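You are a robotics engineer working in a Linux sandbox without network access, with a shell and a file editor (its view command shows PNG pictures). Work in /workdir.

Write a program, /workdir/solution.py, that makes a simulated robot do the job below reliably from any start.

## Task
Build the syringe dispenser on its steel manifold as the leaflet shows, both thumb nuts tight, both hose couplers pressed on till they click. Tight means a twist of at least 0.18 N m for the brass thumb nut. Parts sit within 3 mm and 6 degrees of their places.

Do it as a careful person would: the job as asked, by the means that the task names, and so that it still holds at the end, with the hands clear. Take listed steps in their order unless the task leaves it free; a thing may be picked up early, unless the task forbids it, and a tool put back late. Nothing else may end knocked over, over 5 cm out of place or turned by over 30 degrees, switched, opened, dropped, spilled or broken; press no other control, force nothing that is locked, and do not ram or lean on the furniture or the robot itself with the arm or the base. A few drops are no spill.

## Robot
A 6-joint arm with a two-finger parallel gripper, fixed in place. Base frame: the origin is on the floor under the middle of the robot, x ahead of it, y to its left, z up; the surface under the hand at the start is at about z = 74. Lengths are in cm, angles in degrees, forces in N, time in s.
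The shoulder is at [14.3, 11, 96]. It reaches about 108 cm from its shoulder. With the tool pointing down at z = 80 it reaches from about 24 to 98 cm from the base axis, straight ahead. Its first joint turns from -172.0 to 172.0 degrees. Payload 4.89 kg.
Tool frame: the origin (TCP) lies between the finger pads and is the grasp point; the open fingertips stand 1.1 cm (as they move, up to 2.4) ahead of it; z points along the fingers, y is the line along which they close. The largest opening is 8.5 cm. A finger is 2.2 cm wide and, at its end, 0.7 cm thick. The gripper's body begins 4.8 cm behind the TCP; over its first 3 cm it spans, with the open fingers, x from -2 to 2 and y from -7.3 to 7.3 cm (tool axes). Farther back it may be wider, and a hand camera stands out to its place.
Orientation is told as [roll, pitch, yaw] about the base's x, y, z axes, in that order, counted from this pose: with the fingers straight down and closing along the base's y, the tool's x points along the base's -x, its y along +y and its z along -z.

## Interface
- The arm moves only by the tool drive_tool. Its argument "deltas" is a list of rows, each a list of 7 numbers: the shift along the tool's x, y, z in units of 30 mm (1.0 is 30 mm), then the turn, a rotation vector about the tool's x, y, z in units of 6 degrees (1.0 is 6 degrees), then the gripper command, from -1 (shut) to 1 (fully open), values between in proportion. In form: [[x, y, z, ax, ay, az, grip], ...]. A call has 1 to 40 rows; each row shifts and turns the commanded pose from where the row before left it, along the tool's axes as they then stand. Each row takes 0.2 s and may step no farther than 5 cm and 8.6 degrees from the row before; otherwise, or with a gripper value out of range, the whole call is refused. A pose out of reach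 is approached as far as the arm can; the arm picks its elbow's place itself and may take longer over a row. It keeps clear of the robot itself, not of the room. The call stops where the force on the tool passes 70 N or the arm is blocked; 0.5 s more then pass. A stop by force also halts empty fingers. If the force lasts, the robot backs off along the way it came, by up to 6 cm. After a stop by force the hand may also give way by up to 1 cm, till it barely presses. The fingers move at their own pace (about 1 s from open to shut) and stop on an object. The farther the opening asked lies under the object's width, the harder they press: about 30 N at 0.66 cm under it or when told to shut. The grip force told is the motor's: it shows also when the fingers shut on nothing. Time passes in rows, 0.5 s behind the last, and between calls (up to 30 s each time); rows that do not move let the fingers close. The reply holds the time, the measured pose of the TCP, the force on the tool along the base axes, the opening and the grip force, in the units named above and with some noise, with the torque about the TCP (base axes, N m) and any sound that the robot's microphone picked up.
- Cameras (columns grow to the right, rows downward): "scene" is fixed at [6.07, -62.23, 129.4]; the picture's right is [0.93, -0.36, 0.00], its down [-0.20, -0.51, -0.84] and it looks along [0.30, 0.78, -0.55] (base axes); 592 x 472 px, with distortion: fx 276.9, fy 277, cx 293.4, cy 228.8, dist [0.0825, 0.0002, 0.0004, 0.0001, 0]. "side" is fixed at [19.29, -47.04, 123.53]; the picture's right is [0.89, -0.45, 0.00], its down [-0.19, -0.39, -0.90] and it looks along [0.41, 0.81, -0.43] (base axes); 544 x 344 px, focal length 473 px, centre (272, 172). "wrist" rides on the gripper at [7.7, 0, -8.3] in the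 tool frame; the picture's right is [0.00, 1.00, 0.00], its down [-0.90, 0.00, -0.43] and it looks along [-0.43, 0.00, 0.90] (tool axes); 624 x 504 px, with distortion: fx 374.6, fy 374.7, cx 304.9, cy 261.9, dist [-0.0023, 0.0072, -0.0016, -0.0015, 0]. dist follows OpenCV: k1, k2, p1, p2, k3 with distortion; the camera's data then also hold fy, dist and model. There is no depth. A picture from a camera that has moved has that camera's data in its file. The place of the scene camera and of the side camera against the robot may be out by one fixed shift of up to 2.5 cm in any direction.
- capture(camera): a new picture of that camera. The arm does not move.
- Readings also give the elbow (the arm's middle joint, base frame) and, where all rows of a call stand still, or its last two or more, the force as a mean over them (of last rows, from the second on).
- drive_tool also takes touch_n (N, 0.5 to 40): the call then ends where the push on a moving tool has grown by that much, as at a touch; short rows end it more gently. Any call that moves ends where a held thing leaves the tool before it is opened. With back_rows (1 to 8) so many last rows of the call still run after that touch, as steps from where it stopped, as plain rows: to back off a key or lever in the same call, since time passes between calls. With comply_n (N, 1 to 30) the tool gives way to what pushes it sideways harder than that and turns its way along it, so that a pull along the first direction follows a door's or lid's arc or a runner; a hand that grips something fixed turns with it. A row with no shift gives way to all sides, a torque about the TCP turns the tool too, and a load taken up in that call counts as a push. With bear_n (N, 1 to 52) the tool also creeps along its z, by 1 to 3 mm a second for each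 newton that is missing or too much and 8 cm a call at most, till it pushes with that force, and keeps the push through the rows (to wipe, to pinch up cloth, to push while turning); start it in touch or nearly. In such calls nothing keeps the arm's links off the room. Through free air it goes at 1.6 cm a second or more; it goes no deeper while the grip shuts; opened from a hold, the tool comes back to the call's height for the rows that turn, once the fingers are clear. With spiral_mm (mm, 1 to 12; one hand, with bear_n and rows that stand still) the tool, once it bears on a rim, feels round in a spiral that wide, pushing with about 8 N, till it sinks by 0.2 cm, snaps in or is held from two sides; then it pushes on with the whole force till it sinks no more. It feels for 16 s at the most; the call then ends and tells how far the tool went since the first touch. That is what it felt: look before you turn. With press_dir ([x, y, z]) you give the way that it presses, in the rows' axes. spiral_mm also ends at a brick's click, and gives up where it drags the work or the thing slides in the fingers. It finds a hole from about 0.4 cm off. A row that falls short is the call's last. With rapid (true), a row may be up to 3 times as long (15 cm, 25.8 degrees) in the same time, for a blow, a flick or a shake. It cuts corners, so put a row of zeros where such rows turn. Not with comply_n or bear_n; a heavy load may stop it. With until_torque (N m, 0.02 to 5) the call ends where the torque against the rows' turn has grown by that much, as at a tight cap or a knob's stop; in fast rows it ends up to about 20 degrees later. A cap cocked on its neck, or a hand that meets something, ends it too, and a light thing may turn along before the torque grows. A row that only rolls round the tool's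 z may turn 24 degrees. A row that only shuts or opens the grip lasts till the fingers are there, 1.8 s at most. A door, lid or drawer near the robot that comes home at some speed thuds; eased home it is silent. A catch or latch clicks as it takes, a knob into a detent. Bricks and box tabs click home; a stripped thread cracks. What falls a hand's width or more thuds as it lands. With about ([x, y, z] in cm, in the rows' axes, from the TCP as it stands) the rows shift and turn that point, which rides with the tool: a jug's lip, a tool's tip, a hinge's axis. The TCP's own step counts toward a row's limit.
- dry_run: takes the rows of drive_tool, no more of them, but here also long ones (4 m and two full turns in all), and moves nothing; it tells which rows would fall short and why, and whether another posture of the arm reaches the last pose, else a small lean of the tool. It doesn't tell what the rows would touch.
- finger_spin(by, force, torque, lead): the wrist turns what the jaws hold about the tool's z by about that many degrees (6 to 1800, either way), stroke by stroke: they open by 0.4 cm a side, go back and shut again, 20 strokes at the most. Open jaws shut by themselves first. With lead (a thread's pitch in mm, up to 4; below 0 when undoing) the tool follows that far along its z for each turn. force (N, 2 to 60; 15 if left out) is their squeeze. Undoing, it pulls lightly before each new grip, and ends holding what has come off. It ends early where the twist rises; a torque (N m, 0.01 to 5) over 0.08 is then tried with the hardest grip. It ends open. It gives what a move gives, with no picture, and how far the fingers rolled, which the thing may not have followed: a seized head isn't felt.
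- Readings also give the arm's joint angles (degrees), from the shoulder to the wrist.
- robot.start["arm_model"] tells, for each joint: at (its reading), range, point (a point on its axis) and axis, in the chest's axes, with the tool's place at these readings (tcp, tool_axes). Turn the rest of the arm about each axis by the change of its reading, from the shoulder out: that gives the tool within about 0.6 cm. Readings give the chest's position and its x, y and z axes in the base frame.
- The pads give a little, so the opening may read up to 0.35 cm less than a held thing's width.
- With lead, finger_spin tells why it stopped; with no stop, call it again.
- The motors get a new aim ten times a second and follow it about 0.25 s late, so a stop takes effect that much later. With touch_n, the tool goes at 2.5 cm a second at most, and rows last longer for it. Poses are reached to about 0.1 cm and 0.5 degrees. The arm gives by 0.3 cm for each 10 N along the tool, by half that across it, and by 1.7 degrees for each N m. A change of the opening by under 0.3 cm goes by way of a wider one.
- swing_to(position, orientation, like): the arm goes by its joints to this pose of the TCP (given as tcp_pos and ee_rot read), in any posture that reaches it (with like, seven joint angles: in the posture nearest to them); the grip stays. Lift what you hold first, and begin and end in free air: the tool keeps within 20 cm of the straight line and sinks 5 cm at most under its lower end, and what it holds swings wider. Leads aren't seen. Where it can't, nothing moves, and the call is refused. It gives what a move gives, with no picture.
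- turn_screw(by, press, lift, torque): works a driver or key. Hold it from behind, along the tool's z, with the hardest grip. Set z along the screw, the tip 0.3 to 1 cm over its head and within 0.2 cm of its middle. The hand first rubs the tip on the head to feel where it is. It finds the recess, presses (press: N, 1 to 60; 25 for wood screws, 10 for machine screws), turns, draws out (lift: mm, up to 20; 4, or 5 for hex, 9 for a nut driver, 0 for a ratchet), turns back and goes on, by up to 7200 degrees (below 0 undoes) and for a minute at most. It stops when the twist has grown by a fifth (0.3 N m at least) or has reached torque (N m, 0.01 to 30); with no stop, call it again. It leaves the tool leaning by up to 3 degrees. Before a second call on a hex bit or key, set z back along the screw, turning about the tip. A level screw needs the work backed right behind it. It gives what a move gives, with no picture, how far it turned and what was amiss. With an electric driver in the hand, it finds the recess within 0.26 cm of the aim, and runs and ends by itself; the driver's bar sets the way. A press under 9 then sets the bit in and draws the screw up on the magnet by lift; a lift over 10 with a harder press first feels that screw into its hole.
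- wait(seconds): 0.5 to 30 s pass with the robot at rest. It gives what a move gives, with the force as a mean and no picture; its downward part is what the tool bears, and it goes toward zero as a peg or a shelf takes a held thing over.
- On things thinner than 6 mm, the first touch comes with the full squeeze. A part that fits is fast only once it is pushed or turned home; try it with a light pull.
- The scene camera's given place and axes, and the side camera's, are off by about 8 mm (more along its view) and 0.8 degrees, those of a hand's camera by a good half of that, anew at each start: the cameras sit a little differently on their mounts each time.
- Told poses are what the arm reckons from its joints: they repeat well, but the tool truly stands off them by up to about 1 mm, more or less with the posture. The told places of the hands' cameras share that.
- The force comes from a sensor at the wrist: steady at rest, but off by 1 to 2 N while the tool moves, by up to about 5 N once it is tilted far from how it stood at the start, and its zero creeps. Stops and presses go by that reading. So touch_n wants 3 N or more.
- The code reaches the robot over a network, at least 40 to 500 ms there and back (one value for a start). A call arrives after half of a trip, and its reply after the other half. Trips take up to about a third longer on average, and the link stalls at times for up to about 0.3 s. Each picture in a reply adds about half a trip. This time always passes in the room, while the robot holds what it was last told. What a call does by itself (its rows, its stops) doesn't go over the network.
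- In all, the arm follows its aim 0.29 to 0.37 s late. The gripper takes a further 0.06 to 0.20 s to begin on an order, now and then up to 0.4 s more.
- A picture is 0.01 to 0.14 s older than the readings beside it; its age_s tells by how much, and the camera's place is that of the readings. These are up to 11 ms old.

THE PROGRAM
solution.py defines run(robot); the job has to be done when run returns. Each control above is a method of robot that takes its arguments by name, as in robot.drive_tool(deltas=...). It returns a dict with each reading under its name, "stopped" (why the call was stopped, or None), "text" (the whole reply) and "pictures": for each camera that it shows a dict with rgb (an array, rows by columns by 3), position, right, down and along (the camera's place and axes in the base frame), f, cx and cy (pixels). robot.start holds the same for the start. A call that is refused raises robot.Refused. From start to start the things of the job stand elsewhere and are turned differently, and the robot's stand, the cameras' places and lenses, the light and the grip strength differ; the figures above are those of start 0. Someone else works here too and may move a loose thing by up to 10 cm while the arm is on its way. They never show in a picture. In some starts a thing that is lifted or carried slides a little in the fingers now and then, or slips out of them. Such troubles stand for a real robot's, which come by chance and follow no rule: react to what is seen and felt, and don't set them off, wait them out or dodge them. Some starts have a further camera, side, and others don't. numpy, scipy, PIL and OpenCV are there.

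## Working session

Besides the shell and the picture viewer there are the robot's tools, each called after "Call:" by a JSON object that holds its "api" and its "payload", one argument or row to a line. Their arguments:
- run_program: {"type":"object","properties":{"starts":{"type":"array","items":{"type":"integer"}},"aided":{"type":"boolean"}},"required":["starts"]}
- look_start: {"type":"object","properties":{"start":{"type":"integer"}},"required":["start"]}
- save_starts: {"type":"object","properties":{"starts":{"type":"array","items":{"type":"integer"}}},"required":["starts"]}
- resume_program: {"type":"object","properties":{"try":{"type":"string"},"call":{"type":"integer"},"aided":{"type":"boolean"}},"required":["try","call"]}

Start 0 reads:
clock: 0.0
tcp_pos: [46.59, -14.0, 109.2]
ee_rot: [-0.1, 0.0, 0.0]
force: [0.0, 0.0, 0.0]
moment: [0.0, 0.0, 0.0]
finger_gap: 8.51
grasp_force: 0.1
joint angles: [-37.2, -11.1, 0.0, 107.5, 96.4, 90.1, -37.1]
elbow: [-0.1, 5.48, 137.7]
chest position: [-0.01, 0.01, 95.99]
chest axes: [[1.0, 0.0, 0.0], [0.0, 1.0, 0.0], [0.0, 0.0, 1.0]]
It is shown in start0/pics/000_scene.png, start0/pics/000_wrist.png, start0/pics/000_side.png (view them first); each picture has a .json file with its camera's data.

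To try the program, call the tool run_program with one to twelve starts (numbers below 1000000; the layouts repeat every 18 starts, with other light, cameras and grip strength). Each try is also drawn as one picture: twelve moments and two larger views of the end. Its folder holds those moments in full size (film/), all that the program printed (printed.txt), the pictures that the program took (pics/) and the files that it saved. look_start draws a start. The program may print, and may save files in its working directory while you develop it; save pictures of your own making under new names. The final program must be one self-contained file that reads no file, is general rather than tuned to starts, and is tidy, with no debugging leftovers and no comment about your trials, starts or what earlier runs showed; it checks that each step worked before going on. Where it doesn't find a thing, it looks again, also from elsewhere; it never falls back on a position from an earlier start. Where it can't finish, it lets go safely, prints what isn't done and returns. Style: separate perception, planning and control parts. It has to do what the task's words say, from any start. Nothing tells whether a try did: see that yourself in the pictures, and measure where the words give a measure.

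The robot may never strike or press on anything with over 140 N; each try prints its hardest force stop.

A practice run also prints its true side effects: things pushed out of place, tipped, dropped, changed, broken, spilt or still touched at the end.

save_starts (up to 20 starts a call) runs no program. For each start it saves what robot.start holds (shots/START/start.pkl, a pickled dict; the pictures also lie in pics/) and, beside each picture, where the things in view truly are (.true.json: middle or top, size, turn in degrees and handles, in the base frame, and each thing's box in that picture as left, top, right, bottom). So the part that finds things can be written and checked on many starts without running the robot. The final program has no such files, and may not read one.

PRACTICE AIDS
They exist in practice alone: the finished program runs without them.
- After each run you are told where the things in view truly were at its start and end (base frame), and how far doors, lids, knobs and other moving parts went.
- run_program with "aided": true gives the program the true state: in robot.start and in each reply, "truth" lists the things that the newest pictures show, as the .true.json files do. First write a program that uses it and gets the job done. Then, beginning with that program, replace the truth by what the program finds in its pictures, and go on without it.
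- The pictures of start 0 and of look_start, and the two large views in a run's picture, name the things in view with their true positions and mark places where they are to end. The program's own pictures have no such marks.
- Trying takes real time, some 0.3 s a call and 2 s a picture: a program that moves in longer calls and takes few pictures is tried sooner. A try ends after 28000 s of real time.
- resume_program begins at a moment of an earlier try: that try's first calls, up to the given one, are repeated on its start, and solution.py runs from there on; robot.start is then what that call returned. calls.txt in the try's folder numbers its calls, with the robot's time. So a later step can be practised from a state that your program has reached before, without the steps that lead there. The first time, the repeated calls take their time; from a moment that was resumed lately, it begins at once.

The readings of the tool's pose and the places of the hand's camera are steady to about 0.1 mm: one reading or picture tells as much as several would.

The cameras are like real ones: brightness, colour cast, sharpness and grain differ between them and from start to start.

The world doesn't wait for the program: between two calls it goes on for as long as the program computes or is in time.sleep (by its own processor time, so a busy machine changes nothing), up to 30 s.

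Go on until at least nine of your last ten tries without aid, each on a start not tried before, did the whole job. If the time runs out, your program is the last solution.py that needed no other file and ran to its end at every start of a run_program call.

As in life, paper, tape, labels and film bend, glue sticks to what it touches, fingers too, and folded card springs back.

```bash
cd /workdir; ls -laR . | head -50; cat start0/pics/*.json; nproc; free -g; python3 -c "import cv2, scipy, numpy; print(cv2.__version__, scipy.__version__, numpy.__version__)"; pip list 2>/dev/null
```

```text
.:
total 16
drwxr-xr-x  4 agent agent 4096 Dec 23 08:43 .
drwxr-xr-x 22 root  root  4096 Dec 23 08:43 ..
drwxr-xr-x  2 agent agent 4096 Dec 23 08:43 pics
drwxr-xr-x  3 agent agent 4096 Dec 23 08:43 start0

./pics:
total 8
drwxr-xr-x 2 agent agent 4096 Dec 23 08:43 .
drwxr-xr-x 4 agent agent 4096 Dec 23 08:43 ..

./start0:
total 12
drwxr-xr-x 3 agent agent 4096 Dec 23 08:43 .
drwxr-xr-x 4 agent agent 4096 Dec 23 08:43 ..
drwxr-xr-x 2 agent agent 4096 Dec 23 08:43 pics

./start0/pics:
total 1072
drwxr-xr-x 2 agent agent   4096 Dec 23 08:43 .
drwxr-xr-x 3 agent agent   4096 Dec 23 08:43 ..
-rw-r--r-- 1 agent agent    271 Jan  1  1970 000_scene.json
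-rw-r--r-- 1 agent agent 420868 Jan  1  1970 000_scene.png
-rw-r--r-- 1 agent agent    196 Jan  1  1970 000_side.json
-rw-r--r-- 1 agent agent 306791 Jan  1  1970 000_side.png
-rw-r--r-- 1 agent agent    275 Jan  1  1970 000_wrist.json
-rw-r--r-- 1 agent agent 345625 Jan  1  1970 000_wrist.png
{"position": [6.07, -62.23, 129.4], "right": [0.933, -0.3599, 0.0], "down": [-0.1966, -0.5097, -0.8376], "along": [0.3015, 0.7815, -0.5463], "f": 276.9, "cx": 293.4, "cy": 228.8, "fy": 277.0, "dist": [0.0825, 0.0002, 0.0004, 0.0001, 0], "model": "radial", "age_s": 0.091}{"position": [19.29, -47.04, 123.53], "right": [0.8928, -0.4504, 0.0], "down": [-0.1942, -0.385, -0.9023], "along": [0.4064, 0.8056, -0.4312], "f": 472.6, "cx": 272.0, "cy": 172.0, "age_s": 0.098}{"position": [38.94, -13.99, 117.45], "right": [0.0012, 1.0, -0.002], "down": [0.9019, -0.0003, 0.4321], "along": [0.4321, -0.0023, -0.9019], "f": 374.6, "cx": 304.9, "cy": 261.9, "fy": 374.7, "dist": [-0.0023, 0.0072, -0.0016, -0.0015, 0], "model": "radial", "age_s": 0.096}2
               total        used        free      shared  buff/cache   available
Mem:               3           0           3           0           0           3
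Swap:              0           0           0
4.12.0 1.16.1 2.3.5
```

View /workdir/start0/pics/000_scene.png

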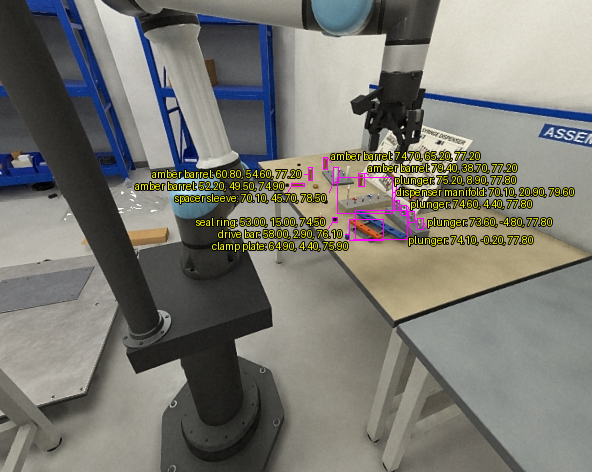

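View /workdir/start0/pics/000_wrist.png

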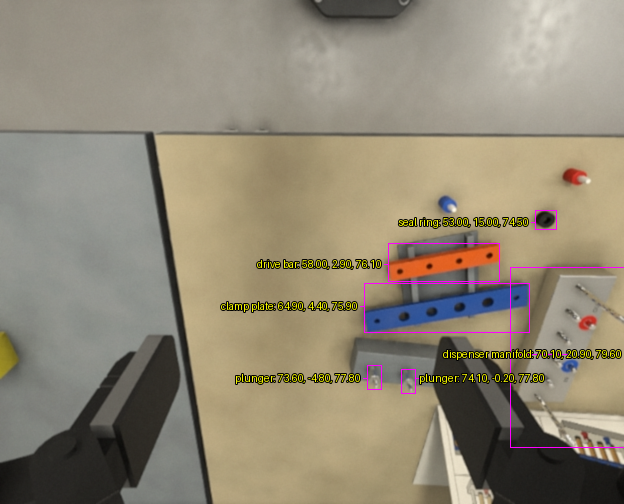

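View /workdir/start0/pics/000_side.png

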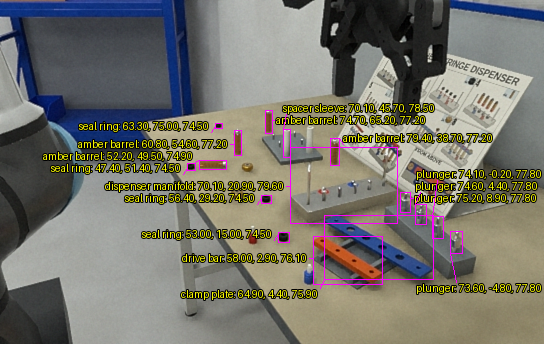

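Call:
{"api": "save_starts", "payload": {
  "starts": [0,1,2,3,4,5,6,7,8,9,10,11,12,13,14,15,16,17]
}}

```text
shots/0: start.pkl, pics/000_scene.true.json, pics/000_wrist.true.json, pics/000_side.true.json
shots/1: start.pkl, pics/000_scene.true.json, pics/000_wrist.true.json, pics/000_side.true.json
shots/2: start.pkl, pics/000_scene.true.json, pics/000_wrist.true.json, pics/000_side.true.json
shots/3: start.pkl, pics/000_scene.true.json, pics/000_wrist.true.json, pics/000_side.true.json
shots/4: start.pkl, pics/000_scene.true.json, pics/000_wrist.true.json, pics/000_side.true.json
shots/5: start.pkl, pics/000_scene.true.json, pics/000_wrist.true.json, pics/000_side.true.json
shots/6: start.pkl, pics/000_scene.true.json, pics/000_wrist.true.json, pics/000_side.true.json
shots/7: start.pkl, pics/000_scene.true.json, pics/000_wrist.true.json, pics/000_side.true.json
shots/8: start.pkl, pics/000_scene.true.json, pics/000_wrist.true.json, pics/000_side.true.json
shots/9: start.pkl, pics/000_scene.true.json, pics/000_wrist.true.json, pics/000_side.true.json
shots/10: start.pkl, pics/000_scene.true.json, pics/000_wrist.true.json, pics/000_side.true.json
shots/11: start.pkl, pics/000_scene.true.json, pics/000_wrist.true.json, pics/000_side.true.json
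shots/12: start.pkl, pics/000_scene.true.json, pics/000_wrist.true.json, pics/000_side.true.json
shots/13: start.pkl, pics/000_scene.true.json, pics/000_wrist.true.json, pics/000_side.true.json
shots/14: start.pkl, pics/000_scene.true.json, pics/000_wrist.true.json, pics/000_side.true.json
shots/15: start.pkl, pics/000_scene.true.json, pics/000_wrist.true.json, pics/000_side.true.json
shots/16: start.pkl, pics/000_scene.true.json, pics/000_wrist.true.json, pics/000_side.true.json
shots/17: start.pkl, pics/000_scene.true.json, pics/000_wrist.true.json, pics/000_side.true.json
```

```bash
cd /workdir; ls shots/0 shots/0/pics; cat shots/0/pics/000_side.true.json; echo; python3 -c "
import pickle
d=pickle.load(open('shots/0/start.pkl','rb'))
for k,v in d.items():
    if k=='pictures':
        for c,p in v.items(): print(c,{a:(b if a!='rgb' else b.shape) for a,b in p.items()})
    else: print(k,v)
"
```

```text
shots/0:
pics
start.pkl

shots/0/pics:
000_scene.json
000_scene.png
000_scene.true.json
000_side.json
000_side.png
000_side.true.json
000_wrist.json
000_wrist.png
000_wrist.true.json
{"time_s": 0.0, "things": [{"name": "dispenser manifold", "centre": [70.1, 20.9, 79.6], "size": [21.0, 7.2, 11.2], "yaw": 179.0, "tilt": 0, "foot_top_z": [74.0, 85.2], "box": [290, 147, 397, 223]}, {"name": "seal ring", "centre": [63.3, 75.0, 74.5], "size": [1.9, 1.8, 1.0], "yaw": 61.0, "tilt": 0, "foot_top_z": [74.0, 75.0], "box": [215, 123, 222, 128]}, {"name": "amber barrel", "centre": [74.7, 65.2, 77.2], "size": [1.8, 1.7, 6.3], "yaw": 121.0, "tilt": 0, "foot_top_z": [74.0, 80.3], "box": [265, 110, 272, 133]}, {"name": "plunger", "centre": [75.2, 8.9, 77.8], "size": [1.6, 1.6, 6.7], "yaw": -96.0, "tilt": 0, "foot_top_z": [74.5, 81.2], "box": [400, 192, 410, 212]}, {"name": "seal ring",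 "centre": [47.4, 51.4, 74.5], "size": [1.9, 1.8, 1.0], "yaw": 65.0, "tilt": 0, "foot_top_z": [74.0, 75.0], "box": [187, 163, 195, 170]}, {"name": "amber barrel", "centre": [79.4, 38.7, 77.2], "size": [1.8, 1.7, 6.3], "yaw": -16.0, "tilt": 0, "foot_top_z": [74.0, 80.3], "box": [330, 138, 339, 165]}, {"name": "plunger", "centre": [74.6, 4.4, 77.8], "size": [1.6, 1.6, 6.7], "yaw": -96.0, "tilt": 0, "foot_top_z": [74.5, 81.2], "box": [415, 204, 426, 224]}, {"name": "seal ring", "centre": [56.4, 29.2, 74.5], "size": [1.9, 1.8, 1.0], "yaw": 107.0, "tilt": 0, "foot_top_z": [74.0, 75.0], "box": [261, 195, 271, 203]}, {"name": "amber barrel", "centre": [52.2, 49.5, 74.9], "size": [1.8, 1.7, 6.3], "yaw": -113.0, "tilt": 90, "foot_top_z": [73.7, 76.0], "box": [199, 160, 226, 169]}, {"name": "plunger", "centre": [74.1, -0.2, 77.8], "size": [1.6, 1.6, 6.7], "yaw": -96.0, "tilt": 0, "foot_top_z": [74.5, 81.2], "box": [432, 216, 443, 238]}, {"name": "seal ring", "centre": [53.0, 15.0, 74.5], "size": [1.9, 1.8, 1.0], "yaw": -27.0, "tilt": 0, "foot_top_z": [74.0, 75.0], "box": [278, 232, 289, 242]}, {"name": "amber barrel", "centre": [60.8, 54.6, 77.2], "size": [1.8, 1.7, 6.3], "yaw": 147.0, "tilt": 0, "foot_top_z": [74.0, 80.3], "box": [234, 130, 241, 155]}, {"name": "plunger", "centre": [73.6, -4.8, 77.8], "size": [1.6, 1.6, 6.7], "yaw": -96.0, "tilt": 0, "foot_top_z": [74.5, 81.2], "box": [450, 231, 462, 253]}, {"name": "clamp plate", "centre": [64.9, 4.4, 75.9], "size": [21.0, 3.2, 0.6], "yaw": -78.0, "tilt": 0, "foot_top_z": [75.6, 76.2], "box": [324, 215, 433, 279]}, {"name": "drive bar", "centre": [58.0, 2.9, 76.1], "size": [13.2, 2.2, 1.0], "yaw": -78.0, "tilt": 0, "foot_top_z": [75.6, 76.6], "box": [313, 236, 382, 284]}, {"name": "spacer sleeve", "centre": [70.1, 45.7, 78.5], "size":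 [1.6, 1.5, 6.6], "yaw": -100.0, "tilt": 0, "foot_top_z": [75.2, 81.8], "box": [283, 129, 290, 157]}]}
stopped None
text clock: 0.0
tcp_pos: [46.59, -14.0, 109.2]
ee_rot: [-0.1, 0.0, 0.0]
force: [0.0, 0.0, 0.0]
moment: [0.0, 0.0, 0.0]
finger_gap: 8.51
grasp_force: 0.1
joint angles: [-37.2, -11.1, 0.0, 107.5, 96.4, 90.1, -37.1]
elbow: [-0.1, 5.48, 137.7]
chest position: [-0.01, 0.01, 95.99]
chest axes: [[1.0, 0.0, 0.0], [0.0, 1.0, 0.0], [0.0, 0.0, 1.0]]
clock 0.0
tcp_pos [46.59, -14.0, 109.2]
ee_rot [-0.1, 0.0, 0.0]
force [0.0, 0.0, 0.0]
moment [0.0, 0.0, 0.0]
finger_gap 8.51
grasp_force 0.1
joint angles [-37.2, -11.1, 0.0, 107.5, 96.4, 90.1, -37.1]
elbow [-0.1, 5.48, 137.7]
chest position [-0.01, 0.01, 95.99]
chest axes [[1.0, 0.0, 0.0], [0.0, 1.0, 0.0], [0.0, 0.0, 1.0]]
scene {'position': array([  6.07, -62.23, 129.4 ]), 'right': array([ 0.933 , -0.3599,  0.    ]), 'down': array([-0.1966, -0.5097, -0.8376]), 'along': array([ 0.3015,  0.7815, -0.5463]), 'f': 276.9, 'cx': 293.4, 'cy': 228.8, 'fy': 277.0, 'dist': array([0.0825, 0.0002, 0.0004, 0.0001, 0.    ]), 'model': 'radial', 'age_s': 0.091, 'rgb': (472, 592, 3)}
wrist {'position': array([ 38.94, -13.99, 117.45]), 'right': array([ 0.0012,  1.    , -0.002 ]), 'down': array([ 9.019e-01, -3.000e-04,  4.321e-01]), 'along': array([ 0.4321, -0.0023, -0.9019]), 'f': 374.6, 'cx': 304.9, 'cy': 261.9, 'fy': 374.7, 'dist': array([-0.0023,  0.0072, -0.0016, -0.0015,  0.    ]), 'model': 'radial', 'age_s': 0.096, 'rgb': (504, 624, 3)}
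side {'position': array([ 19.29, -47.04, 123.53]), 'right': array([ 0.8928, -0.4504,  0.    ]), 'down': array([-0.1942, -0.385 , -0.9023]), 'along': array([ 0.4064,  0.8056, -0.4312]), 'f': 472.6, 'cx': 272.0, 'cy': 172.0, 'age_s': 0.098, 'rgb': (344, 544, 3)}
arm_model {'at': [-37.18, -11.12, 0.0, 107.46, 96.44, 90.09, -37.13], 'range': [[-170.0, 170.0], [-95.0, 112.0], [0.0, 0.0], [2.0, 164.0], [-66.0, 273.0], [-170.0, 170.0], [-175.0, 175.0]], 'point': [[6.0, 0.0, 0.0], [14.34, 11.0, 0.0], [14.34, 11.0, 0.0], [-0.11, 5.51, 41.7], [30.94, -18.03, 37.38], [38.61, -7.91, 37.38], [46.58, -13.98, 27.4]], 'axis': [[0.0, 0.0, 1.0], [0.6043, 0.7968, 0.0], [0.0, 0.0, 0.0], [0.6043, 0.7968, 0.0], [-0.6043, -0.7968, 0.0], [-0.7968, 0.6043, -0.0019], [0.0005, -0.0025, -1.0]], 'slides': [False, False, False, False, False, False, False], 'tcp': [46.59, -14.01, 13.19], 'tool_axes': [[-1.0, 0.0007, -0.0005], [0.0007, 1.0, -0.0025], [0.0005, -0.0025, -1.0]]}
```

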